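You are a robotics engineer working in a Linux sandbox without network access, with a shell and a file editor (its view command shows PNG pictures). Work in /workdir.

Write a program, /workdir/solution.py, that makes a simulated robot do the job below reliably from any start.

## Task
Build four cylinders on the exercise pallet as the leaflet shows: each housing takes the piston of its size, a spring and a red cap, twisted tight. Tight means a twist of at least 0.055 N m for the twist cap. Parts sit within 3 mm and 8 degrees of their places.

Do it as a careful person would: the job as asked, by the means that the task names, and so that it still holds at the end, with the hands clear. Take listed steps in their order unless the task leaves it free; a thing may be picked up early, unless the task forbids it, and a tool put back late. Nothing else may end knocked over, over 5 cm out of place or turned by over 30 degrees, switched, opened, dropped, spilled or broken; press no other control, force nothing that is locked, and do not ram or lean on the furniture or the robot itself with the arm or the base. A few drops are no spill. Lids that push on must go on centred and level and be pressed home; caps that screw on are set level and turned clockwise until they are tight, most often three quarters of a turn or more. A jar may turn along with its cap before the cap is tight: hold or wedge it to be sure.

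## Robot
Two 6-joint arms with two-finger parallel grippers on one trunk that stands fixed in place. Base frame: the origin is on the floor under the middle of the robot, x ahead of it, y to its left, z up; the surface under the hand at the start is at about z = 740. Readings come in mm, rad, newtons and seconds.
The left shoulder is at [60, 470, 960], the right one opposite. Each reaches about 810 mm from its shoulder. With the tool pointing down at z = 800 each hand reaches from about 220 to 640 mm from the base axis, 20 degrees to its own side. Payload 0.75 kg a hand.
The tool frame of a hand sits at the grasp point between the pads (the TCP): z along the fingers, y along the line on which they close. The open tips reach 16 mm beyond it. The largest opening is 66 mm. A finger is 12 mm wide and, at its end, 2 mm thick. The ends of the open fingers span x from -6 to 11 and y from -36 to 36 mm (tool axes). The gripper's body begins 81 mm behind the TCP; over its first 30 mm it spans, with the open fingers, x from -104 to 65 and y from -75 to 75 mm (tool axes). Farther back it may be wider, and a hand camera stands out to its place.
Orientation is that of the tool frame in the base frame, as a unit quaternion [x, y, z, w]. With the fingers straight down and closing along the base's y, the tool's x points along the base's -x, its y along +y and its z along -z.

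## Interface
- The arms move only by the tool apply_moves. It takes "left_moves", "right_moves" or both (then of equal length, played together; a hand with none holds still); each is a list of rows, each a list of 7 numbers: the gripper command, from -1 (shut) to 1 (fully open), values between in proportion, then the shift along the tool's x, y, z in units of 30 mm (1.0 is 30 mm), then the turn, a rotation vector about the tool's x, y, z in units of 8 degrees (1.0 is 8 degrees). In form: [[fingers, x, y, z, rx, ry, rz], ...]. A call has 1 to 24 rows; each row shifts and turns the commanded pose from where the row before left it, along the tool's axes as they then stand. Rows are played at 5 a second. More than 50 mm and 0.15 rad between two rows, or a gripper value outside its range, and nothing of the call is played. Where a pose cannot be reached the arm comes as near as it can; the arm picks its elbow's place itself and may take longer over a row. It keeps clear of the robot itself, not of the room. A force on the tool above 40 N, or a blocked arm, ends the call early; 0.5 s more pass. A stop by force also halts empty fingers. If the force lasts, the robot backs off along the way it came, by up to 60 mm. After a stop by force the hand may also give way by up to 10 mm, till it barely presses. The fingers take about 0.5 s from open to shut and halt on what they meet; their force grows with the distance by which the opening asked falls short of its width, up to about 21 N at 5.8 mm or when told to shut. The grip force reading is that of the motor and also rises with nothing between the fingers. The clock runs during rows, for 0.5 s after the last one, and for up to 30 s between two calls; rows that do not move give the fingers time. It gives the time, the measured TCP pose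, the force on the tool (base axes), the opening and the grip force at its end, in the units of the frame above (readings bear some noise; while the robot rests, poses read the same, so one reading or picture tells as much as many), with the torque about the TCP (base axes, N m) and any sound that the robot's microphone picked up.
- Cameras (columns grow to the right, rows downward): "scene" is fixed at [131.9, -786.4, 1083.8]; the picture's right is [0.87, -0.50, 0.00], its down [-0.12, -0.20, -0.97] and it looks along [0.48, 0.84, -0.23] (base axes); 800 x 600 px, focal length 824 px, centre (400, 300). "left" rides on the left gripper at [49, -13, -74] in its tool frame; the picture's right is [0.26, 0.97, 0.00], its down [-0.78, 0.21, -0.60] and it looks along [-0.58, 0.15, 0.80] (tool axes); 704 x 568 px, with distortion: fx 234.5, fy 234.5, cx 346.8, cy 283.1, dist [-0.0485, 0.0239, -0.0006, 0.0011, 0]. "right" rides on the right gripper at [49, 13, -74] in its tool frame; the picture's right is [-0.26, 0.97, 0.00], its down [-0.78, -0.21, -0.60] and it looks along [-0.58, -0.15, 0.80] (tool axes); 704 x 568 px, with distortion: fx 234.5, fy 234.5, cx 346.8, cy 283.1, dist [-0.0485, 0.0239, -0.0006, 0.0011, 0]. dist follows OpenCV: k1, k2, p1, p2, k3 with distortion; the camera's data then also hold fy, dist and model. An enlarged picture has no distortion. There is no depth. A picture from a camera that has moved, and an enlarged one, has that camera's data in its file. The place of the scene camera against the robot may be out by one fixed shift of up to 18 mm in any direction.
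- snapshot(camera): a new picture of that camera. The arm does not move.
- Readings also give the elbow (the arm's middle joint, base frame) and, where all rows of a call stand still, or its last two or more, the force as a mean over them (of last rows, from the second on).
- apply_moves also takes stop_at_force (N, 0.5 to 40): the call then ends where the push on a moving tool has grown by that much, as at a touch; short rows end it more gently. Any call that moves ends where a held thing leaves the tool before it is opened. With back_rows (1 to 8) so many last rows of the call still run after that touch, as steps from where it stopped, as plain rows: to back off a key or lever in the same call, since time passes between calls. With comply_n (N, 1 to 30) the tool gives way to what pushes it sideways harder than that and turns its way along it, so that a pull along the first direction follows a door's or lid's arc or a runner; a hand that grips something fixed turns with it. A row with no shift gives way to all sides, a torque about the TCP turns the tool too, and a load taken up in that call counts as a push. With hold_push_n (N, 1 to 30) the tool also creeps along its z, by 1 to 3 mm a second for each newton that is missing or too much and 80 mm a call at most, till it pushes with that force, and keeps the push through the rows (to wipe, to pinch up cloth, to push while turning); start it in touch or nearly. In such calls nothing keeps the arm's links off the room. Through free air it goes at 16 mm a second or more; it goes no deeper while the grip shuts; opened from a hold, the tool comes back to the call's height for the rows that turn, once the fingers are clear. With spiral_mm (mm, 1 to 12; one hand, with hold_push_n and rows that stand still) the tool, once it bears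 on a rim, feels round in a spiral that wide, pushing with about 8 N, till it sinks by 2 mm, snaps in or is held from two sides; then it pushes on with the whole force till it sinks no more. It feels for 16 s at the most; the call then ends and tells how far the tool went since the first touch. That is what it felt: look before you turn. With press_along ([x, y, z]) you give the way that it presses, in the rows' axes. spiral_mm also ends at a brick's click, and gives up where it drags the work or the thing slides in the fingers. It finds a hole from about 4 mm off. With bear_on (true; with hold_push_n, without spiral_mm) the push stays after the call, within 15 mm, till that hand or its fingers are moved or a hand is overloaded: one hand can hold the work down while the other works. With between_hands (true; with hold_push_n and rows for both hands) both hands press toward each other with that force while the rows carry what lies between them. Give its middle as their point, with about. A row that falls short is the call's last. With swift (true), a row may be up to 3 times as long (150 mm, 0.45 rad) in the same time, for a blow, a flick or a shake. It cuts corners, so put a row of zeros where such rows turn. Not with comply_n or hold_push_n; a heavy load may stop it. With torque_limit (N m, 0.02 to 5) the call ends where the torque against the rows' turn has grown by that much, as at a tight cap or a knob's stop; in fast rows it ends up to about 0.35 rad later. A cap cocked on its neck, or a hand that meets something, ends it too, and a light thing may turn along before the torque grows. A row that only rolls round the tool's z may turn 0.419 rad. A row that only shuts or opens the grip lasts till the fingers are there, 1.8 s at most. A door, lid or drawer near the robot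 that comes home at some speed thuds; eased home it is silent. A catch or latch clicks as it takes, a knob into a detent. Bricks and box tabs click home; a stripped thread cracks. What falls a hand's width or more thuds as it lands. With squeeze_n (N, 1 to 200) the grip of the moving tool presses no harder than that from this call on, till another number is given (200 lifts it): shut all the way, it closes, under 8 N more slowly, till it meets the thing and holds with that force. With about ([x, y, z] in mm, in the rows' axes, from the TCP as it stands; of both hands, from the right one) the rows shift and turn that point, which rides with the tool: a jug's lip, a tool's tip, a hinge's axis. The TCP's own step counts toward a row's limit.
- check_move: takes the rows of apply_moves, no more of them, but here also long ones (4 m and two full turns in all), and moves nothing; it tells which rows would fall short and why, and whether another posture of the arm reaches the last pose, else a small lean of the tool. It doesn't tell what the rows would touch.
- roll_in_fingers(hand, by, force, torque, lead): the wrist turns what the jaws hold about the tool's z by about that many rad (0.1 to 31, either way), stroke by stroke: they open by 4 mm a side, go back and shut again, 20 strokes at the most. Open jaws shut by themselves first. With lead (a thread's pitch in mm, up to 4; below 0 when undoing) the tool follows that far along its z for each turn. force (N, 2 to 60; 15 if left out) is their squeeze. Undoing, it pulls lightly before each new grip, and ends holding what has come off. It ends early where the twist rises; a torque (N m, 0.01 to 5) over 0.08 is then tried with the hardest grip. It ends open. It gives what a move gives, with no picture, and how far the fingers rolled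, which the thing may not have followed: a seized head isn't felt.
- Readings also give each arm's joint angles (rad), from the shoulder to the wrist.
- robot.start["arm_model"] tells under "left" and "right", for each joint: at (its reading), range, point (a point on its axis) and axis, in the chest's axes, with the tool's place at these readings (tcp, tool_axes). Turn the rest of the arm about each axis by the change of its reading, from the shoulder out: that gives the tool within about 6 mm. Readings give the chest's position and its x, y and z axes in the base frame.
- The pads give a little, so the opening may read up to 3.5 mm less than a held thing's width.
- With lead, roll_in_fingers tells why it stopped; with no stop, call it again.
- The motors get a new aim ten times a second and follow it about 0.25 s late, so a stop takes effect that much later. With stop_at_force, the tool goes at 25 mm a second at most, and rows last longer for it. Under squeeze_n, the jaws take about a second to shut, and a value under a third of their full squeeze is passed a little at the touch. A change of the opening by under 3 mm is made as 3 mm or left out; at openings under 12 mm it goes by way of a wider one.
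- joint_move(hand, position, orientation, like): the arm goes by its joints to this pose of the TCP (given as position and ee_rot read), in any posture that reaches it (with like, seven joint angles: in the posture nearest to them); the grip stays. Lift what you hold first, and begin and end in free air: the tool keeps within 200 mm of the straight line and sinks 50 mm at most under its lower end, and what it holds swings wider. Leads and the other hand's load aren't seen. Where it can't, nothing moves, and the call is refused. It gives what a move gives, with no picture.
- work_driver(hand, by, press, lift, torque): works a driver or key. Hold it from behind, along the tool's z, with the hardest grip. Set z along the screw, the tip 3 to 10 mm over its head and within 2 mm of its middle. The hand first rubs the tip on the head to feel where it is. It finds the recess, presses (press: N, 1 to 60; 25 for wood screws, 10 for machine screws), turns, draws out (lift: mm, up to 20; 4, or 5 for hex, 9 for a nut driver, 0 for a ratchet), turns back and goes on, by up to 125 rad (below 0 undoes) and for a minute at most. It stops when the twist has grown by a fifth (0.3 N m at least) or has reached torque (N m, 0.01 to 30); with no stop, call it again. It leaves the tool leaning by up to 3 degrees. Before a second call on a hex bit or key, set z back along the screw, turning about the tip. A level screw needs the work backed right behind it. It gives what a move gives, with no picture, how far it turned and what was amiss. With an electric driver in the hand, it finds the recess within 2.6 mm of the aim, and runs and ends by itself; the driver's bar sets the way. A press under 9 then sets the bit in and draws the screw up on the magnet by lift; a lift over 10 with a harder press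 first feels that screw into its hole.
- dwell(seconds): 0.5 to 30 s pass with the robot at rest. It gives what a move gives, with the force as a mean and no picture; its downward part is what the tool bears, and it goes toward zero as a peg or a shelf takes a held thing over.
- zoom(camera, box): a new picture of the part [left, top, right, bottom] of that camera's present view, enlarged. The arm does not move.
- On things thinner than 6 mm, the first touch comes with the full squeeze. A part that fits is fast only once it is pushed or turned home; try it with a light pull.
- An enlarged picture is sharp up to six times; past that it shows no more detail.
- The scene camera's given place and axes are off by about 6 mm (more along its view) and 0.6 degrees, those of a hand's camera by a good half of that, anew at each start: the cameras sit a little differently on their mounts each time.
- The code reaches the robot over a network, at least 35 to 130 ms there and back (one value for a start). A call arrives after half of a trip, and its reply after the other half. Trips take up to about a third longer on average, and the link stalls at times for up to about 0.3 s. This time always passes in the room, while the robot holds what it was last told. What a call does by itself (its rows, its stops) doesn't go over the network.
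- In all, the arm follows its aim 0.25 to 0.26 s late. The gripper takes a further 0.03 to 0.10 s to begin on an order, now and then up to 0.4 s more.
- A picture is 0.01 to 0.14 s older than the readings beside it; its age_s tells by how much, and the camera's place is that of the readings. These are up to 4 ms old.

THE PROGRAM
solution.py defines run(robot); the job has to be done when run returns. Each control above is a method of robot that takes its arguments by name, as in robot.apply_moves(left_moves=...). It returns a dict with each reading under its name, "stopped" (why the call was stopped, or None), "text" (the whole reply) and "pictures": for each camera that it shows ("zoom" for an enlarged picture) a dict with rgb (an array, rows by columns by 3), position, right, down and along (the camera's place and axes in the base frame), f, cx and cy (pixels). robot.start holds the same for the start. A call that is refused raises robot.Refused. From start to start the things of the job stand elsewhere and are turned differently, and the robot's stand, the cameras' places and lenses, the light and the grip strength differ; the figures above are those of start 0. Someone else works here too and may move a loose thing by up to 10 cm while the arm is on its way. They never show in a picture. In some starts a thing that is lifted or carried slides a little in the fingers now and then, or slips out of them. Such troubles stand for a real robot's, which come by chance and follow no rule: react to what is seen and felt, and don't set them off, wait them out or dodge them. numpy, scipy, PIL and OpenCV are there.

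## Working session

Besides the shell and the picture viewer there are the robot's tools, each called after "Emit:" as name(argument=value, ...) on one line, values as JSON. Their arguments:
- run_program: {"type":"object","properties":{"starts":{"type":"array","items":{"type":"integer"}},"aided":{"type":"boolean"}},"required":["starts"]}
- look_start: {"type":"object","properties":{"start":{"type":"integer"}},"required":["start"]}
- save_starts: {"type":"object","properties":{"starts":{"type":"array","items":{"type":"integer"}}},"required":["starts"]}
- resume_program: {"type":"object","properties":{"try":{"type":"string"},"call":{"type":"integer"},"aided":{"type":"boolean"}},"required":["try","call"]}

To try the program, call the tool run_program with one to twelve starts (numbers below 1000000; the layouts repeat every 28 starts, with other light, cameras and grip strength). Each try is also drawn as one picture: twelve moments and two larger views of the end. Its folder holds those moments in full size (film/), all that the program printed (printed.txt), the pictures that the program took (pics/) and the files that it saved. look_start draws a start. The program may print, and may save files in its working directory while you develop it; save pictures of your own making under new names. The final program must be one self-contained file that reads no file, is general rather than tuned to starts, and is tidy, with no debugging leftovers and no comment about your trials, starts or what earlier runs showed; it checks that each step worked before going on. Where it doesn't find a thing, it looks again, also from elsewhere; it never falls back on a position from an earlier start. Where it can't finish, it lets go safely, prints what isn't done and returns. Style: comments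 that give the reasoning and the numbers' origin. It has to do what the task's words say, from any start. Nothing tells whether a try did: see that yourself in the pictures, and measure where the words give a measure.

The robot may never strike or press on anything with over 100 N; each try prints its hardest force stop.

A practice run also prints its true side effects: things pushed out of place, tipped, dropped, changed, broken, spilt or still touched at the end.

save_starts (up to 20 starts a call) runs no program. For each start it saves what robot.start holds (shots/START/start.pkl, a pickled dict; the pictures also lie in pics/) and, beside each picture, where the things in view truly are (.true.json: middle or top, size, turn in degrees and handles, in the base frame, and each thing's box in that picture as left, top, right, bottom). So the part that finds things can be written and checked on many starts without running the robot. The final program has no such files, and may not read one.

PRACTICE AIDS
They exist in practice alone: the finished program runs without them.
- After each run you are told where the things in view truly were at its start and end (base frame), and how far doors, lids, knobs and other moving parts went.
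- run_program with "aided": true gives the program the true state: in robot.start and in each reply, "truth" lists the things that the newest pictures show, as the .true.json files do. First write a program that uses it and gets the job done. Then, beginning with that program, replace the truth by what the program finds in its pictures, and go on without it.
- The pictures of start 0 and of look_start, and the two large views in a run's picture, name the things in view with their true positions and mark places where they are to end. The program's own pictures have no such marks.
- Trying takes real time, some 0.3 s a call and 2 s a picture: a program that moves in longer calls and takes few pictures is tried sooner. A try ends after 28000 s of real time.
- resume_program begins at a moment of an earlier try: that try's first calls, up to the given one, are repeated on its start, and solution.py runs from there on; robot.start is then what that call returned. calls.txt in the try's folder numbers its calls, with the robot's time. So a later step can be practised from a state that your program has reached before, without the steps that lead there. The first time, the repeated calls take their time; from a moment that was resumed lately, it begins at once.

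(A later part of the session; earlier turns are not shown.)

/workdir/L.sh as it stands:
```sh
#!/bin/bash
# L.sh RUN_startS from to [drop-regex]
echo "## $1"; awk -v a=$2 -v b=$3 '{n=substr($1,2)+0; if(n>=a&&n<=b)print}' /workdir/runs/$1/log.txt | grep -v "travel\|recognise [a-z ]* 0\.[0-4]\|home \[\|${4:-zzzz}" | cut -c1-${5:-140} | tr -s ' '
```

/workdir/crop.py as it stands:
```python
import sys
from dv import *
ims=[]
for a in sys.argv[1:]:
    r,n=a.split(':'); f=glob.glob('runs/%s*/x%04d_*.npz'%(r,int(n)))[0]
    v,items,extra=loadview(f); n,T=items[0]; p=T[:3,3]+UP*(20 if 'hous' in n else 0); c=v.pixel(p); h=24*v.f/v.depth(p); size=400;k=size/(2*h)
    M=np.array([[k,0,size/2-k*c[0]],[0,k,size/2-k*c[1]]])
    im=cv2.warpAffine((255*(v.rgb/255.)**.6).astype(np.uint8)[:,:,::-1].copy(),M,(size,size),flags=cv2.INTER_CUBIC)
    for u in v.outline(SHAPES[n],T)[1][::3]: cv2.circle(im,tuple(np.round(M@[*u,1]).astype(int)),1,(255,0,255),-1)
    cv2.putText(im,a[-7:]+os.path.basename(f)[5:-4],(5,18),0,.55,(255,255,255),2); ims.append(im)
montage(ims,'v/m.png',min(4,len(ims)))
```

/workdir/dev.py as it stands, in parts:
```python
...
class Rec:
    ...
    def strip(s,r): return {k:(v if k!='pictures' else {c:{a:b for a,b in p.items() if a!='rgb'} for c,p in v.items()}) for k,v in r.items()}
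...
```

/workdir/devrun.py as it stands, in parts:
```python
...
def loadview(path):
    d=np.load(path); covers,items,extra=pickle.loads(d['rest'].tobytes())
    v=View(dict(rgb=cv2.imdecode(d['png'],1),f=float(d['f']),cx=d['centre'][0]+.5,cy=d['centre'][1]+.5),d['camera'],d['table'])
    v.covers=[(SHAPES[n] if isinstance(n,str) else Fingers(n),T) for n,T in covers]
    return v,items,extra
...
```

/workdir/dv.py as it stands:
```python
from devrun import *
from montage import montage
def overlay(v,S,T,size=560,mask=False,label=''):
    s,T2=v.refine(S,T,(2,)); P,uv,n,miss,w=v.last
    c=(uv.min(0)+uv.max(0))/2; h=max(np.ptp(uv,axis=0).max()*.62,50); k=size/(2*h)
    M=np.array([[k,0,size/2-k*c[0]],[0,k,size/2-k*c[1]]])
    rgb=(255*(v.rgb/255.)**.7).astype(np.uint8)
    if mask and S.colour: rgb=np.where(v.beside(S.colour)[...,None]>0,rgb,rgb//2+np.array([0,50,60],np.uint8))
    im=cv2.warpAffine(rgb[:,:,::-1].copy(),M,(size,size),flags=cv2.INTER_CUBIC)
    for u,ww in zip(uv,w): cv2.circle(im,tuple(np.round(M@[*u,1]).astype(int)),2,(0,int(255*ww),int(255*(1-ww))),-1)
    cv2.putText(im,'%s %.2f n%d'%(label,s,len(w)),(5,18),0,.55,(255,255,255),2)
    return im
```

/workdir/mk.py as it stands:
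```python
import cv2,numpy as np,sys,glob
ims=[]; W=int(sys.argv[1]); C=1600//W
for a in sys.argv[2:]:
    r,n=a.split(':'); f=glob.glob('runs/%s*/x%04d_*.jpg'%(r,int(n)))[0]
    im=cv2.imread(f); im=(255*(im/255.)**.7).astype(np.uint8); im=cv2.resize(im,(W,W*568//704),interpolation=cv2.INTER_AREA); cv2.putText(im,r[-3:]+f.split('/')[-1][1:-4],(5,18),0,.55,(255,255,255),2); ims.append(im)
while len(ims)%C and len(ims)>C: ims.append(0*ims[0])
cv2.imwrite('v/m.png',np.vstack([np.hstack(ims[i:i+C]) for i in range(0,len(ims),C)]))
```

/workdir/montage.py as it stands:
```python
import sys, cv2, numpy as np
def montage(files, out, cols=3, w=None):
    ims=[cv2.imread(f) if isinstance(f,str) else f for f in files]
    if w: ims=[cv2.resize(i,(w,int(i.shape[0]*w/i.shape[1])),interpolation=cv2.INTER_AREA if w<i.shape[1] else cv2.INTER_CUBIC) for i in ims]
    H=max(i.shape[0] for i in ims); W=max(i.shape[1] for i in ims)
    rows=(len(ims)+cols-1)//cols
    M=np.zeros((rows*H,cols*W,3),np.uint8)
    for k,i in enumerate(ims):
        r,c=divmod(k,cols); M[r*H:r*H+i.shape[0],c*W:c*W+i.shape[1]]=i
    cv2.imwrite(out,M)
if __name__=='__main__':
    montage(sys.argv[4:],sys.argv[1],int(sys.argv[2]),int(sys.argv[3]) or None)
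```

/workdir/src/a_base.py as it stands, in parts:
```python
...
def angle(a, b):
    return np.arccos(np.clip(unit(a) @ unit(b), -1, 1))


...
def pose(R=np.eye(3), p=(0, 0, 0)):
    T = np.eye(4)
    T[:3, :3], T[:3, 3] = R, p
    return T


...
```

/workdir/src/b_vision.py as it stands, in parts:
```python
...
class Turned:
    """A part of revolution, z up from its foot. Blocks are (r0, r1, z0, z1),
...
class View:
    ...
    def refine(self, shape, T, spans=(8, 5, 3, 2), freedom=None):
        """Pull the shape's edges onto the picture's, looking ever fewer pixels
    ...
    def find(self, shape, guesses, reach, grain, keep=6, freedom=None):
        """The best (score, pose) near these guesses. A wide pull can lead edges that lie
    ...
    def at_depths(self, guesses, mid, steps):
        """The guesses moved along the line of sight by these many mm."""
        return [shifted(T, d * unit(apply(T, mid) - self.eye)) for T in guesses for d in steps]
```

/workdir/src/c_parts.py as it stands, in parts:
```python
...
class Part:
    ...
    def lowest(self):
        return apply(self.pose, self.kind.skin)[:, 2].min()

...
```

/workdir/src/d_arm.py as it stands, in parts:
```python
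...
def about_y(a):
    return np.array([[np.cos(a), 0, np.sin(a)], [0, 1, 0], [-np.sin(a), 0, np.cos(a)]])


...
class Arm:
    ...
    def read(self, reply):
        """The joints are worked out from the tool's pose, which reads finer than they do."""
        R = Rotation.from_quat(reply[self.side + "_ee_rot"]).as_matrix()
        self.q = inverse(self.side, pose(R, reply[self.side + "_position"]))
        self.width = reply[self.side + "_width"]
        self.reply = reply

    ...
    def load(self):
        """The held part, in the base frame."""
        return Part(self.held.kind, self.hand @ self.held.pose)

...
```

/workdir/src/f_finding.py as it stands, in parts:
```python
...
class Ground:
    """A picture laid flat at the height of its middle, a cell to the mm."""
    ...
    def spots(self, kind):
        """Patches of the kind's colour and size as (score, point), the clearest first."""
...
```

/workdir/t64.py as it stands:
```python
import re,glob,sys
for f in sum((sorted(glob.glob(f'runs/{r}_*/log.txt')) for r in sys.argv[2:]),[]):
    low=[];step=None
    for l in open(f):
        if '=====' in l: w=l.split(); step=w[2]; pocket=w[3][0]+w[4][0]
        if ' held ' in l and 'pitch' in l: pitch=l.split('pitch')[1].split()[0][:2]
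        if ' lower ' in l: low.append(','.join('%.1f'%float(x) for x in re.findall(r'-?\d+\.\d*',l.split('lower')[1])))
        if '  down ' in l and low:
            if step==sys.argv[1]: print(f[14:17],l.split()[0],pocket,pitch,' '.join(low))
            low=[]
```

```bash
cd /workdir && python3 - <<'E'
import re,glob,numpy as np
for f in sorted(glob.glob('runs/05[014]_*/log.txt')):
    out=[];first=False;n=0
    for l in open(f):
        if '=====' in l: step=l.split()[2]
        if ' shut ' in l: first=True
        if 'left the tool' in l and 'STOPPED' in l: out.append('LEFT%s%s'%(step,l.split()[0]))
        if 'slipped' in l: out.append('SLIPPED'+step)
        if ' held ' in l and 'slid' in l:
            x=[float(a) for a in re.findall(r'-?\d+\.\d*',l.split('held')[1])]
            n+=first
            if first and (np.linalg.norm(x[1:4])>3.2 or x[4]>7) and x[0]>.5: out.append('%s%s(%.1f,%.1f;%d)'%(step,l.split()[0],x[1],x[3],x[4]))
            first=False
    print(f[5:8],f[14:17],n,' '.join(out))
E
./L.sh 054_start275 470 500 "lower\|TRUE" 150;  ./L.sh 054_start277 66 120 "lower\|TRUE" 150; grep -c scan runs/054_start277/log.txt; grep "recognise yellow" runs/054_start277/log.txt | cut -c1-120
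```

```text
050 197 19 
050 202 16 
050 203 21 3#538(-5.5,1.4;3)
050 208 4 
050 210 23 
050 215 12 
050 218 7 
050 219 4 
051 225 19 
051 230 23 
051 231 24 0#124(-0.1,4.2;3) 3#577(-3.4,0.5;0)
051 232 21 3#504(-4.4,1.4;0) 3#626(-2.9,1.5;1)
051 236 17 
051 238 20 
051 240 22 
051 243 20 
051 246 15 
051 247 21 1#177(-0.6,0.1;9)
054 252 19 
054 254 21 
054 255 22 1#283(6.7,-1.9;12)
054 256 25 
054 258 22 
054 259 22 
054 264 22 3#655(-5.1,1.3;1)
054 266 21 3#528(-3.5,1.2;0)
054 271 5 
054 274 24 LEFT3#647 LEFT3#667 3#753(-3.7,0.2;4)
054 275 23 1#242(1.9,4.0;2) LEFT3#480 3#515(-3.2,1.1;1)
054 277 1 
## 054_start275
#472 recognise red cap 0.84 [ 608.8 -130.5 761. ] tilt 0.42 low 756.86 tint 1.00
#472 grasp right cost 12.15 lean 25.00 pitch 25.00 way [ 0.4 0.5 -1. ] span 40 open 56
#474 watch red cap 0.82 moved [-0.4 0.8 0.4] tilt 0.44 low 757.28
#477 watch red cap 0.80 moved [-0.3 0.5 0.3] tilt 0.41 low 757.59
#478 shut miss [ 1.8 -1.4 0.4] w 38.40
#480 STOPPED stopped in row 13 (right hand): the held thing left the tool; the commanded pose is now the measured one
#480 MISHAP stopped in row 13 (right hand): the held thing left the tool; the commanded pose is now the measured one
#485 recognise red cap 0.72 [ 607.8 -200.9 760.9] tilt 1.40 low 756.50 tint 1.00
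#485 grasp right cost 12.10 lean 20.00 pitch 20.00 way [ 0.5 0.4 -1. ] span 40 open 56
#487 watch red cap 0.80 moved [-0.2 0.6 0.3] tilt 0.28 low 757.13
#490 watch red cap 0.80 moved [-0.4 0.3 0.1] tilt 0.36 low 757.20
#491 shut miss [1.4 1.3 0.7] w 38.60
#494 held 0.72 slid [-0.7 0.3 0. ] swung 1.05 pitch 20.07 w 38.60 y 0.24
#499 set down 0.85 tilt 0.66
## 054_start277
#66 seated? silver housing True 0.73 [ 0.3 -0.5 0.8] tilt 0.12
#66 ===== 0 far right t 101 real 186
#71 recognise blue piston 0.79 [654.9 355. 761.4] tilt 0.59 low 749.11 tint 1.00
#72 recognise brass piston 0.74 [686.8 176. 750.5] tilt 100.83 low 744.00 tint 0.91
#75 recognise green housing 0.77 [477.9 414.2 761.8] tilt 0.44 low 749.14 tint 1.00
#81 recognise black spring 0.82 [ 460.1 -238.3 756.9] tilt 0.39 low 748.14 tint 1.00
#84 recognise red cap 0.82 [ 601.7 -204.1 762.4] tilt 2.12 low 757.84 tint 1.00
#85 recognise red cap 0.84 [ 604. -134.3 762.2] tilt 0.33 low 758.14 tint 1.00
#86 recognise red cap 0.80 [ 599. -273.8 762.8] tilt 1.80 low 758.34 tint 1.00
#89 recognise black spring 0.82 [ 476.2 -369.1 756.9] tilt 0.32 low 748.09 tint 1.00
#92 recognise red cap 0.83 [ 597.1 -343.2 762.4] tilt 15.43 low 754.53 tint 1.00
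0
```

```bash
cd /workdir && cat > t74.py <<'E'
from dv import *
import re
R=[]
for f in sorted(glob.glob('runs/05[14]_*/log.txt')):
    first=False
    for l in open(f):
        if '=====' in l: step=l.split()[2]
        if ' shut ' in l: first=True; shut=l.split('miss')[1].strip()
        if ' held ' in l and 'slid' in l and step=='3' and first:
            n=int(l.split()[0][1:]); d=np.load(os.path.dirname(f)+'/x%04d_held.npz'%n); covers,items,(prior,hand)=pickle.loads(d['rest'].tobytes())
            o=[]
            for T in(prior,items[0][1]):
                X=inv(hand)@T; a=X[:3,2]; p=X[:3,3]; h=-p[2]/a[2]   # height on the axis at which the tip plane cuts
                o+=[h,(p+a*7.2)[0]]
            R.append((f[14:17],n,*o,angle(a,-UP)/DEG,float(l.split(' w ')[1].split()[0])))
            first=False
A=np.array([r[2:] for r in R]); print(np.percentile(A,[0,10,50,90,100],axis=0))
for r in sorted(R,key=lambda r:-r[4])[:14]+[r for r in R if r[:2]==('274',665)]: print(r[:2],np.array(r[2:]))
print(np.corrcoef(A.T)[2].round(2).tolist())
E
OMP_NUM_THREADS=1 python3 t74.py; python3 mk.py 400 054_start274:644 054_start274:665 054_start275:477 054_start264:655 054_start255:596 054_start264:583 054_start266:610 054_start275:731
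```

```text
[[ 2.9 -1.9  1.8 -4.9 15.2 38. ]
 [ 3.5 -1.4  3.5 -2.8 19.6 38. ]
 [ 4.6 -0.1  4.7 -1.1 24.6 38.2]
 [ 5.4  1.3  5.8  0.4 39.9 38.6]
 [ 6.   2.4  7.4  2.2 43.  38.9]]
('232', 504) [ 6.   1.4  7.4 -3.  19.5 38.1]
('232', 626) [ 5.4  0.   6.9 -2.7 24.2 38.1]
('275', 515) [ 5.3 -0.4  6.5 -3.5 24.6 38.2]
('238', 523) [ 5.9  1.3  6.4 -1.  19.5 38. ]
('264', 511) [ 5.2  1.2  6.1 -0.4 24.8 38. ]
('240', 551) [ 4.9 -0.8  6.  -3.2 41.3 38.2]
('243', 487) [ 5.2 -0.8  5.9 -3.8 20.  38.2]
('240', 574) [ 6.  -0.3  5.9 -1.9 15.6 38.2]
('274', 539) [ 5.3 -0.1  5.9 -1.  39.5 38.2]
('238', 741) [ 5.9  2.1  5.8  0.1 20.1 38. ]
('264', 655) [ 4.4  0.1  5.8 -4.9 29.1 38.1]
('274', 753) [ 5.8 -1.1  5.8 -4.3 15.2 38.2]
('275', 659) [ 4.  -0.2  5.7 -1.4 30.1 38.2]
('230', 678) [ 3.6  0.7  5.7 -1.9 32.3 38. ]
('274', 665) [ 4.9 -1.   4.2 -2.4 20.1 38.2]
[0.7, 0.04, 1.0, -0.38, -0.19, -0.52]
```

View /workdir/v/m.png

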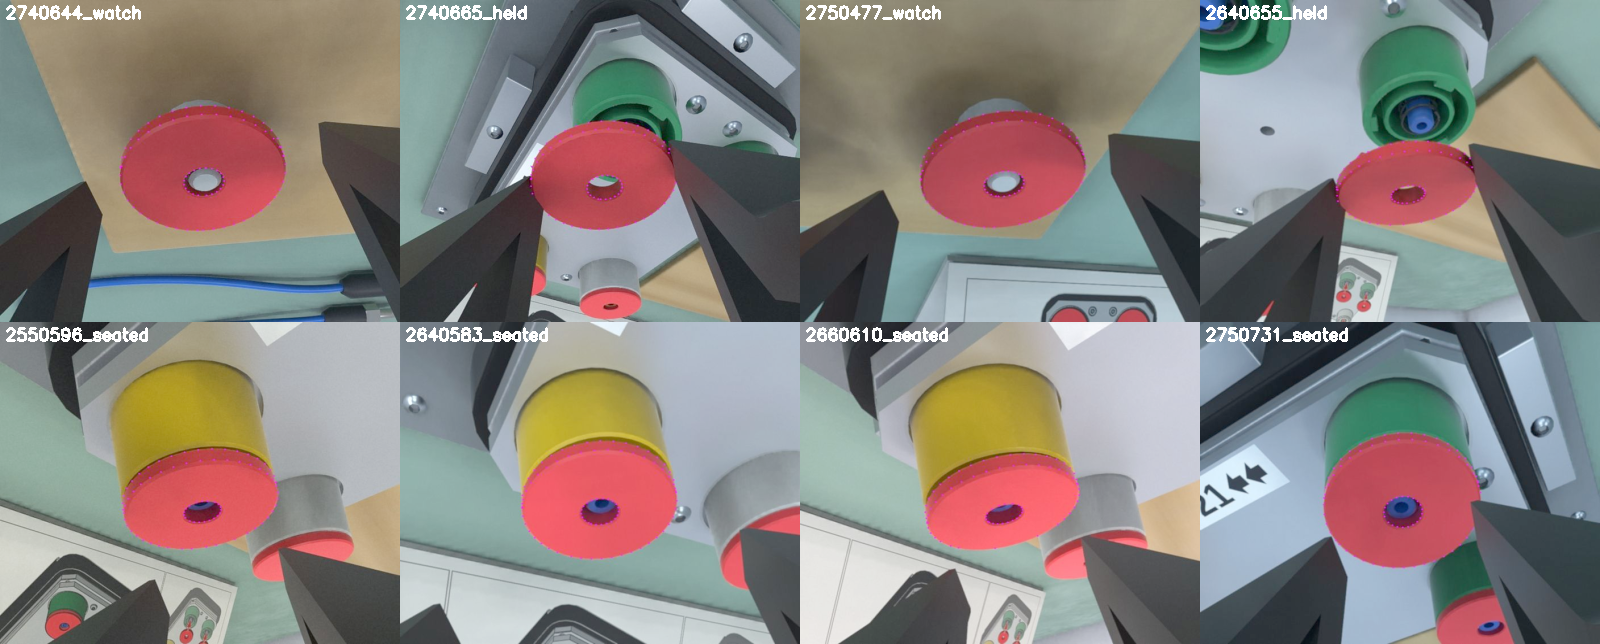

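```bash
cd /workdir && python3 - <<'E'
import re,glob,numpy as np
allz={}
for f in sorted(glob.glob('runs/05[014]_*/log.txt')):
    out=[];first=False;n=0;prev=''
    for l in open(f):
        if '=====' in l: step=l.split()[2]
        if ' shut ' in l: first=True
        if ' grasp ' in l: g=l
        if ' held ' in l and 'slid' in l:
            x=[float(a) for a in re.findall(r'-?\d+\.\d*',l.split('held')[1])]
            if 'lower' not in prev:
                down=x[3]*np.cos(np.radians(x[5]))+x[1]*np.sin(np.radians(x[5]))
                if x[0]>.5 and 5<x[5]<50: allz.setdefault(step,[]).append(down)
                if down>1.7 and x[0]>.5: out.append('%s%s(%.1f,%.1f;%d)'%(step,l.split()[0],x[1],x[3],x[4]))
            first=False
        prev=l
    if out: print(f[5:8],f[14:17],' '.join(out))
for k,v in allz.items(): print(k,len(v),np.percentile(v,[0,5,50,95,99,100]).round(1))
E
ls runs/054_start277/*scan.jpg | head -4; python3 mk.py 800 054_start277:68 054_start277:70 2>&1 | tail -1
```

```text
051 230 3#736(2.5,1.1;0)
051 231 0#124(-0.1,4.2;3)
051 236 1#194(1.8,-2.0;2)
054 255 1#283(6.7,-1.9;12)
054 256 1#334(2.7,-0.4;1)
054 271 0#92(-0.1,2.5;2)
054 275 1#242(1.9,4.0;2)
0 122 [-0.8 -0.6 -0.1  0.4  1.7  4.2]
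1 113 [-1.2 -0.7 -0.2  0.2  1.3  4.2]
2 128 [-0.8 -0.5 -0.1  0.3  0.4  0.8]
3 219 [-1.3 -0.8 -0.1  0.3  0.8  2.1]
runs/054_start277/x0037_scan.jpg
runs/054_start277/x0043_scan.jpg
runs/054_start277/x0068_scan.jpg
runs/054_start277/x0070_scan.jpg
```

View /workdir/v/m.png

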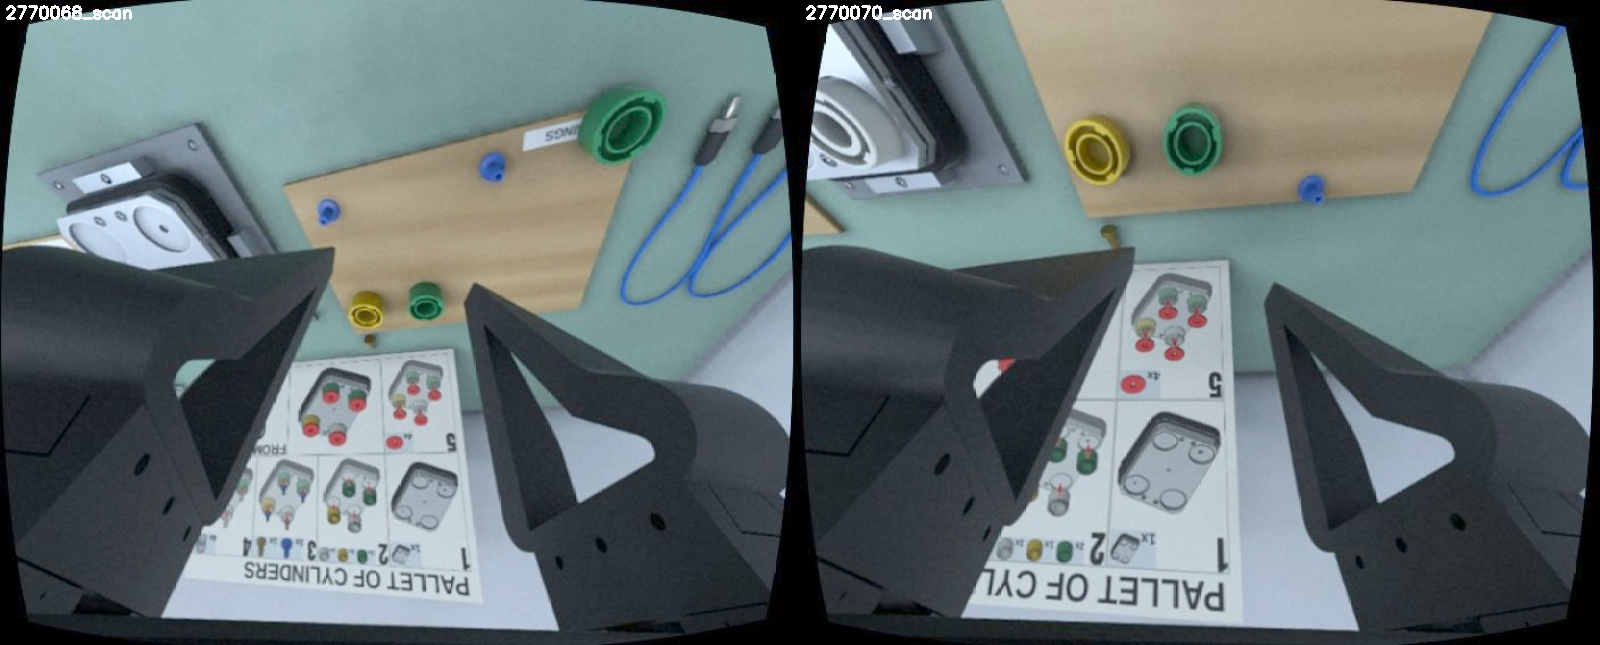

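```bash
cd /workdir && cat > t75.py <<'E'
from dv import *
import re
# colour stats: for every start with a yellow 'rec' picture
def ab(rgb,table):
    r,g,b=np.moveaxis(np.log((rgb+6.)/(table+6.)),-1,0); return r-g,b-g,(r+g+b)/3
v,_,_=loadview('runs/054_start277/x0070_scan.npz'); print(v.table)
for name,p in(('yellow',(610,195,757)),('green',(610,265,757)),('board',(570,300,748)),('table',(680,250,740))):
    G=Ground(v,np.array(p,float),12); a,b,l=ab(G.rgb,v.table); print(name,np.percentile(a,[10,50,90]).round(2).tolist(),np.percentile(b,[10,50,90]).round(2).tolist(),l.mean().round(2))
G=Ground(v,np.array([630,255,757.]),120); print([(round(float(s),2),p) for s,p in G.spots(YELLOW)])
for f in sorted(glob.glob('runs/05[014]_*/log.txt')):
    L=open(f).read(); m=re.findall(r'#(\d+) +recognise yellow housing 0\.[6-9]\d \[ *([-\d.]+) +([-\d.]+) +([-\d.]+)',L)
    if not m: continue
    n=int(m[0][0]); p=np.array(m[0][1:],float); S=[g for g in sorted(glob.glob(os.path.dirname(f)+'/x*_scan.npz')) if int(g[-13:-9])<n][-1]
    v,_,_=loadview(S); G=Ground(v,p,12); a,b,l=ab(G.rgb,v.table); B=Ground(v,np.array([560,300,748.]),60); A2,B2,_=ab(B.rgb[B.seen],v.table)
    print(f[14:17],v.table,'yellow a %.2f %.2f b %.2f %.2f'%(*np.percentile(a,[10,50]),*np.percentile(b,[50,90])),'board %.2f %.2f %.2f'%(np.median(A2),np.median(B2),np.percentile(B2,15)) if len(A2) else '')
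E
OMP_NUM_THREADS=1 python3 t75.py
```

```text
[ 92. 127. 128.]
yellow [0.39, 0.43, 0.52] [-2.01, -1.12, -0.85] -0.8
green [-1.04, -0.56, -0.35] [-0.48, -0.31, -0.24] -1.31
board [0.39, 0.4, 0.41] [-0.26, -0.24, -0.22] 0.03
table [0.0, 0.02, 0.16] [-0.1, -0.02, 0.0] -0.13
[(1.0, array([613., 190., 757.]))]
197 [118. 143. 134.] yellow a 0.35 0.41 b -1.19 -0.79 board 0.37 -0.28 -0.33
202 [ 85. 112. 114.] yellow a 0.37 0.41 b -1.56 -1.14 board 0.38 -0.26 -0.28
203 [ 89. 123. 120.] yellow a 0.40 0.47 b -1.61 -0.98 board 0.40 -0.24 -0.26
208 [65. 82. 79.] yellow a 0.40 0.47 b -1.32 -0.98 board 0.39 -0.23 -0.33
210 [115. 147. 139.] yellow a 0.37 0.42 b -1.23 -0.89 board 0.39 -0.25 -0.28
215 [109. 150. 152.] yellow a 0.39 0.42 b -1.10 -0.72 board 0.40 -0.27 -0.30
218 [ 84. 107.  99.] yellow a 0.37 0.43 b -1.36 -0.93 board 0.40 -0.25 -0.28
219 [ 93. 126. 124.] yellow a 0.40 0.45 b -1.65 -0.95 board 0.40 -0.24 -0.28
225 [103. 134. 126.] yellow a 0.38 0.43 b -1.19 -0.85 board 0.40 -0.27 -0.32
230 [102. 137. 137.] yellow a 0.38 0.44 b -1.71 -0.99 board 0.39 -0.26 -0.29
231 [ 90. 120. 116.] yellow a 0.40 0.46 b -1.53 -0.99 board 0.40 -0.24 -0.27
232 [ 84. 115. 113.] yellow a 0.40 0.43 b -1.21 -0.83 board 0.41 -0.25 -0.28
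236 [106. 139. 136.] yellow a 0.37 0.44 b -1.45 -0.99 board 0.37 -0.22 -0.32
238 [124. 173. 178.] yellow a 0.38 0.41 b -1.16 -0.83 board 0.37 -0.25 -0.29
240 [ 97. 128. 130.] yellow a 0.41 0.45 b -1.69 -1.21 board 0.42 -0.26 -0.30
243 [110. 148. 142.] yellow a 0.39 0.42 b -1.08 -0.70 board 0.41 -0.26 -0.30
246 [120. 151. 139.] yellow a 0.37 0.42 b -1.33 -0.89 board 0.39 -0.25 -0.28
247 [ 99. 134. 131.] yellow a 0.39 0.45 b -1.70 -0.95 board 0.40 -0.23 -0.27
252 [ 89. 119. 112.] yellow a 0.40 0.44 b -1.79 -1.26 board 0.41 -0.27 -0.62
254 [ 94. 123. 122.] yellow a 0.38 0.44 b -1.56 -1.00 board 0.39 -0.24 -0.26
255 [104. 131. 119.] yellow a 0.38 0.43 b -1.81 -1.13 board 0.39 -0.27 -0.31
256 [ 98. 132. 130.] yellow a 0.39 0.46 b -1.44 -0.95 board 0.39 -0.25 -0.28
258 [108. 146. 147.] yellow a 0.39 0.43 b -1.71 -1.01 board 0.39 -0.25 -0.28
259 [ 98. 134. 133.] yellow a 0.40 0.45 b -1.54 -1.02 board 0.40 -0.24 -0.26
264 [ 86. 120. 118.] yellow a 0.39 0.45 b -1.50 -1.05 board 0.39 -0.23 -0.30
266 [123. 156. 151.] yellow a 0.37 0.43 b -1.25 -0.88 board 0.38 -0.25 -0.28
271 [128. 165. 157.] yellow a 0.36 0.42 b -1.20 -0.73 board 0.38 -0.26 -0.30
274 [ 96. 129. 126.] yellow a 0.39 0.44 b -1.35 -0.93 board 0.41 -0.25 -0.28
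275 [120. 159. 156.] yellow a 0.38 0.43 b -1.69 -0.97 board 0.38 -0.23 -0.27
```

```bash
cd /workdir && grep recognise runs/054_start277/log.txt | head -20 | cut -c1-120; python3 - <<'E'
from devrun import *
j=load('054_start277/ck_0_far_right.pkl')
for p in j.room.loose: print(p.kind.name,p.middle)
print([(k.name,p) for k,p,e in j.blanks])
E
```

```text
#38   recognise silver housing 0.81 [524.2 281.6 762.1] tilt 0.14 low 749.57 tint 0.99
#39   recognise blue piston 0.73 [488.8 334.6 760.7] tilt 0.44 low 748.39 tint 1.00
#40   recognise blue piston 0.83 [494.8 192.3 760.7] tilt 0.44 low 748.41 tint 1.00
#41   recognise brass piston 0.40 [605.4 182.2 750. ] tilt 120.13 low 740.22 tint 1.00
#44   recognise green housing 0.78 [611.6 263.7 761.5] tilt 0.16 low 748.90 tint 0.99
#45   recognise silver housing 0.78 [524.1 281.6 762. ] tilt 0.24 low 749.42 tint 0.78
#46   recognise brass piston 0.59 [611.2 203.3 762.7] tilt 90.91 low 755.13 tint 0.86
#71   recognise blue piston 0.79 [654.9 355.  761.4] tilt 0.59 low 749.11 tint 1.00
#72   recognise brass piston 0.74 [686.8 176.  750.5] tilt 100.83 low 744.00 tint 0.91
#75   recognise green housing 0.77 [477.9 414.2 761.8] tilt 0.44 low 749.14 tint 1.00
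#81   recognise black spring 0.82 [ 460.1 -238.3  756.9] tilt 0.39 low 748.14 tint 1.00
#84   recognise red cap 0.82 [ 601.7 -204.1  762.4] tilt 2.12 low 757.84 tint 1.00
#85   recognise red cap 0.84 [ 604.  -134.3  762.2] tilt 0.33 low 758.14 tint 1.00
#86   recognise red cap 0.80 [ 599.  -273.8  762.8] tilt 1.80 low 758.34 tint 1.00
#89   recognise black spring 0.82 [ 476.2 -369.1  756.9] tilt 0.32 low 748.09 tint 1.00
#92   recognise red cap 0.83 [ 597.1 -343.2  762.4] tilt 15.43 low 754.53 tint 1.00
#96   recognise black spring 0.24 [498.7 492.1 748.1] tilt 5.14 low 738.75 tint 1.00
#97   recognise black spring 0.28 [518.2 568.4 697.3] tilt 11.78 low 687.40 tint 1.00
#98   recognise black spring 0.23 [521.7 533.3 688.4] tilt 12.22 low 678.47 tint 1.00
#101   recognise blue piston 0.48 [602.  532.7 755.9] tilt 100.62 low 748.04 tint 0.32
blue piston [488.8 334.6 760.7]
blue piston [494.8 192.3 760.7]
green housing [611.6 263.7 761.5]
brass piston [611.2 203.3 762.7]
[('brass piston', array([590.6, 197.3, 757. ]))]
```

```bash
cd /workdir && python3 crop.py 054_start274:674 054_start274:680 054_start274:684 054_start274:688 054_start274:702 054_start274:753 054_start271:181 054_start271:182
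```

```text
(no output)
```

View /workdir/v/m.png

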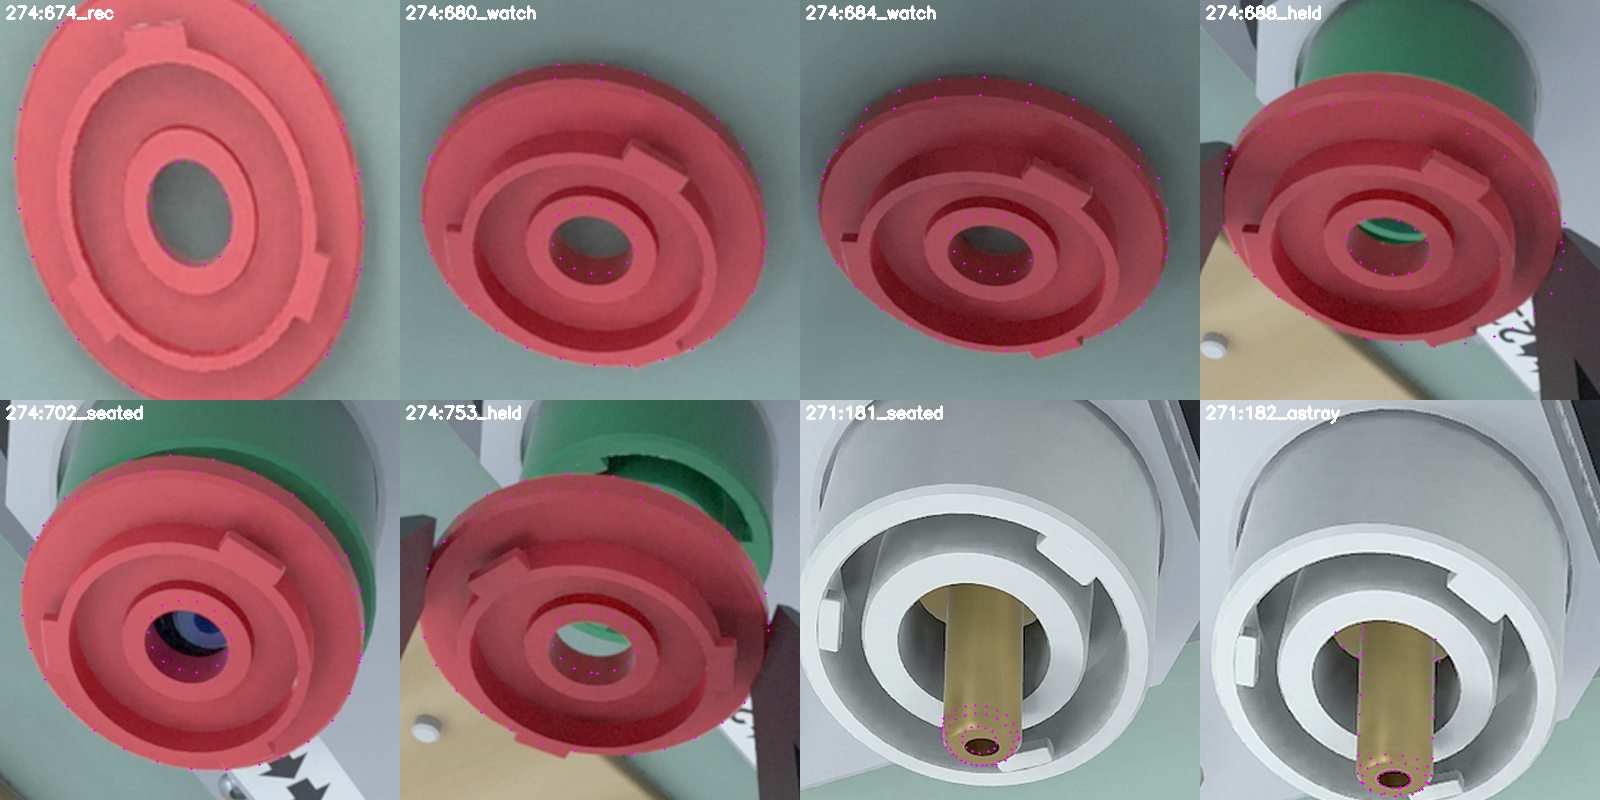

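```bash
cd /workdir && python3 t64.py 2 054 | awk '{n=split($NF,a,","); if(a[3]>23.8||NF>14)print}' | cut -c1-260; echo; python3 t64.py 0 054 | awk '{n=split($NF,a,","); if(a[3]>2.95)print}' | cut -c1-260; echo; python3 t64.py 1 054 | awk '{n=split($NF,a,","); if(a[3]>19)print}' | cut -c1-260; echo caps; python3 t64.py 3 054 | awk '{n=split($NF,a,","); if(a[3]>23.2)print $1,$2,$3,$4,$(NF-2),$(NF-1),$NF}'; for s in 0 1 2 3; do python3 t64.py $s 054 | wc -l; done
```

```text
252 #410 nl 20 -2.0,-0.2,29.2,0.0 -2.1,-0.3,27.9,0.7 -1.6,-0.1,26.2,1.0 0.3,0.2,26.4,3.2 3.0,0.6,26.6,3.7 3.3,0.6,26.3,5.5
254 #424 nl 20 -1.5,-0.5,30.5,0.0 -2.0,-0.6,28.5,-0.0 -1.7,-0.4,25.9,-0.6 1.1,-0.3,26.2,1.7 2.8,-0.6,26.2,3.7 3.2,-0.5,26.1,5.6
254 #437 nl 20 -2.1,-0.6,29.4,0.0 -0.8,-0.6,27.6,0.2 -0.9,0.0,27.1,1.7 -0.4,0.1,25.8,0.7 1.0,-0.0,26.1,3.0 1.8,0.2,26.2,3.4 3.5,-0.1,26.2,5.4
254 #450 nl 20 -1.1,-0.3,30.3,0.0 -1.1,-0.4,29.4,1.1 -1.1,-0.3,25.8,-0.5 1.6,-0.2,25.9,1.6 1.8,-0.1,25.6,3.3 2.8,-0.1,25.4,5.1
258 #462 fr 24 -2.2,-1.1,29.8,0.0 -1.9,-0.6,27.4,-0.4 -2.4,0.1,26.3,0.4 0.6,0.2,26.0,2.2 1.5,0.1,25.9,2.4 2.0,-0.1,25.8,4.3 2.8,0.0,25.9,6.4

256 #102 fr 44 -2.8,-0.8,7.6,0.0 -1.6,0.0,5.8,0.2 -1.5,0.1,4.7,1.1 0.2,-0.6,2.6,1.0 0.3,-0.7,2.6,2.2 0.5,-0.7,2.5,2.4 2.5,-0.9,3.4,3.6 2.7,-0.8,3.4,5.6
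256 #116 fr 52 -2.9,-0.6,6.8,0.0 -3.2,0.1,4.6,-0.2 -0.0,-0.1,4.8,2.0 0.4,-0.1,4.4,1.9 0.8,-0.4,3.9,1.7 0.9,-0.5,3.6,1.7 2.4,-0.1,3.9,2.3 2.9,-0.0,3.7,4.1 3.0,-0.0,3.6,6.0
266 #98 fr 48 -1.8,-0.9,7.2,0.0 -1.2,-0.6,5.8,0.6 -0.9,1.0,5.0,1.8 0.1,-0.2,2.8,-0.1 0.5,-0.1,2.7,1.2 0.4,-0.2,2.7,2.5 0.7,-0.2,2.6,2.7 1.5,-0.2,3.0,3.4 2.3,-0.0,3.2,5.1

256 #203 fl 23 -2.0,-1.0,26.0,0.0 -1.6,-1.1,26.3,2.3 -0.9,-0.7,25.4,3.4 -0.2,-0.2,25.1,5.0
256 #220 fl 23 -4.2,-0.9,26.2,0.0 -2.8,0.5,26.1,1.9 -2.8,0.8,25.0,2.8 -2.3,0.8,24.5,4.2 0.3,0.7,24.4,4.5 1.4,0.6,24.6,4.9 3.3,0.8,24.5,6.9
caps
252 #657 nl 29 -1.7,0.8,24.8,2.0 -0.4,0.9,24.4,1.9 -0.1,1.1,24.2,3.5
252 #716 nr 20 0.4,-0.0,25.0,1.6 1.3,0.1,24.3,1.2 2.1,0.2,24.7,3.3
254 #605 fr 46 1.7,0.5,25.5,3.3 1.5,0.5,24.9,4.7 3.2,0.6,25.5,7.3
254 #620 fr 47 0.7,-0.0,24.6,2.6 1.3,0.1,24.9,3.2 3.3,0.5,25.8,6.1
254 #631 fr 48 -1.8,-0.0,25.6,0.6 -0.9,-0.1,24.6,1.6 0.4,0.9,24.0,3.0
254 #700 nl 33 1.2,0.4,24.0,1.1 1.2,0.3,24.0,2.5 1.3,0.4,23.6,3.5
254 #755 nr 20 -1.9,0.6,24.8,2.4 -0.1,0.6,24.1,2.0 1.0,1.0,23.7,3.1
255 #592 fr 39 -2.5,-0.2,25.0,1.0 -0.4,-0.3,24.3,2.3 0.1,-0.1,23.6,3.3
255 #621 fr 41 -0.5,0.3,24.6,0.7 1.2,0.2,24.5,2.5 1.8,0.4,24.5,4.4
255 #702 nl 26 0.4,0.3,23.7,2.0 1.0,0.1,23.6,3.0 1.0,0.1,23.5,3.9
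256 #615 fr 39 -0.2,0.3,24.0,1.2 1.2,0.2,24.3,2.9 2.2,-0.1,24.8,5.1
256 #628 fr 39 -0.4,0.7,24.0,2.4 1.2,-0.0,24.8,4.6 1.4,-0.0,24.9,6.7
256 #642 fr 41 1.6,0.0,24.7,1.7 2.2,-0.0,25.1,4.1 2.6,0.3,25.5,6.5
256 #657 fr 41 0.9,0.5,24.3,2.1 1.9,0.4,24.9,4.5 2.1,0.4,24.9,6.5
256 #793 nl 21 0.4,0.1,23.6,1.6 0.5,0.3,23.3,2.3 0.8,0.4,23.3,3.3
256 #821 nl 20 -1.4,0.4,25.7,3.2 1.3,0.4,25.0,2.7 2.2,0.4,24.4,4.2
256 #856 nl 22 2.4,0.7,23.2,1.7 2.9,0.7,23.1,2.6 3.3,0.6,23.4,3.9
259 #654 nl 34 0.7,1.0,24.6,1.1 0.8,1.1,24.2,2.7 2.0,0.7,24.1,4.2
264 #577 fr 39 0.7,0.7,23.7,1.0 1.1,1.0,23.8,2.1 1.4,1.1,24.1,3.6
264 #665 nl 29 0.8,0.5,23.1,1.3 2.0,0.5,23.5,2.7 2.1,0.7,23.3,3.5
264 #748 nr 23 -0.0,0.1,23.4,1.4 0.4,0.1,23.5,2.5 1.0,0.0,23.8,3.8
266 #594 fr 39 0.1,0.8,24.6,2.7 1.6,0.9,24.9,3.2 2.2,1.0,24.9,5.2
266 #606 fr 39 -0.8,0.8,24.5,1.2 -0.1,0.8,24.3,2.8 0.8,0.5,24.4,4.6
266 #636 fr 37 1.5,-1.1,26.5,2.9 2.7,-0.9,26.0,4.4 2.9,-1.0,25.8,6.2
266 #650 fr 37 -1.3,0.1,25.0,2.0 0.1,-0.2,24.5,1.7 1.7,-0.3,24.6,3.7
274 #723 nr 20 2.5,0.5,25.2,2.3 2.6,0.4,25.1,4.2 2.8,0.4,25.0,6.1
274 #793 nr 21 -0.2,0.7,23.7,1.5 1.1,0.7,23.7,2.6 2.1,0.6,23.8,3.9
275 #584 fr 40 1.5,1.4,23.9,1.8 1.7,1.4,23.8,3.0 1.8,1.4,23.8,4.2
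275 #727 nr 20 0.8,0.4,23.6,1.3 1.1,0.7,23.5,2.2 2.0,0.7,23.6,3.3
275 #754 nr 16 1.0,0.0,23.8,1.5 1.2,0.1,23.6,2.5 1.3,0.2,23.6,3.5
275 #781 nr 16 1.5,0.1,24.8,1.6 2.1,0.1,24.7,3.5 2.7,0.1,23.3,4.1
48
43
46
63
```

```bash
cd /workdir && cat > t76.py <<'E'
from dv import *
from scipy.optimize import minimize
def shape(r1,r2,z1,r3,z3):
    return Turned("red", [(4.9, 20, 4.4, 7.2), (5.2, 19.2, 4.4, 8), (r2, r1, z1, 7.2),(4.9,r3,z3,7.2)],
       [(20, 4.4, 0), (20, 7.2, 0), (4.9, 7.4, 1),(r1,z1,0),(r2,z1,0),(r3,z3,0),(4.9,z3,0)], [(20, 4.4, 7.2)], 1.5)
V=[]
for n,t in((674,'rec'),(677,'rec'),(680,'watch'),(684,'watch'),(703,'astray'),(706,'watch')):
    v,items,_=loadview('runs/054_start274/x%04d_%s.npz'%(n,t)); T=items[0][1]@pose(about_y(np.pi),[0,0,11.6]); V.append([v,T])
x=np.array([14.3,12.9,0,7.6,2.6])
for it in range(3):
    S=shape(*x)
    for e in V: s,e[1]=e[0].find(S,e[0].at_depths([e[1]],np.zeros(3),(-2,0,2)),3,.5); print('%.2f'%s,end=' ')
    for i in range(5):
        c=[(np.mean([v.refine(shape(*(x+d*np.eye(5)[i])),T,(2,))[0] for v,T in V]),d) for d in(-.6,-.3,-.12,0,.12,.3,.6)]
        x[i]+=max(c)[1]
    print(x.round(2).tolist())
montage([overlay(v,shape(*x),T,400) for v,T in V[::2]+V[3:4]],'v/m.png',4)
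print([Part(CAP,T).lowest.round(1) for v,T in V])
E
OMP_NUM_THREADS=1 python3 t76.py
```

```text
0.75 0.70 0.60 0.59 0.64 0.63 [14.6, 13.2, 0.0, 7.48, 2.3]
0.87 0.83 0.76 0.73 0.81 0.80 [14.6, 13.2, -0.3, 7.48, 2.18]
0.87 0.84 0.78 0.77 0.83 0.84 [14.6, 13.2, -0.3, 7.48, 2.18]
[np.float64(740.2), np.float64(739.8), np.float64(739.2), np.float64(739.3), np.float64(813.8), np.float64(814.1)]
```

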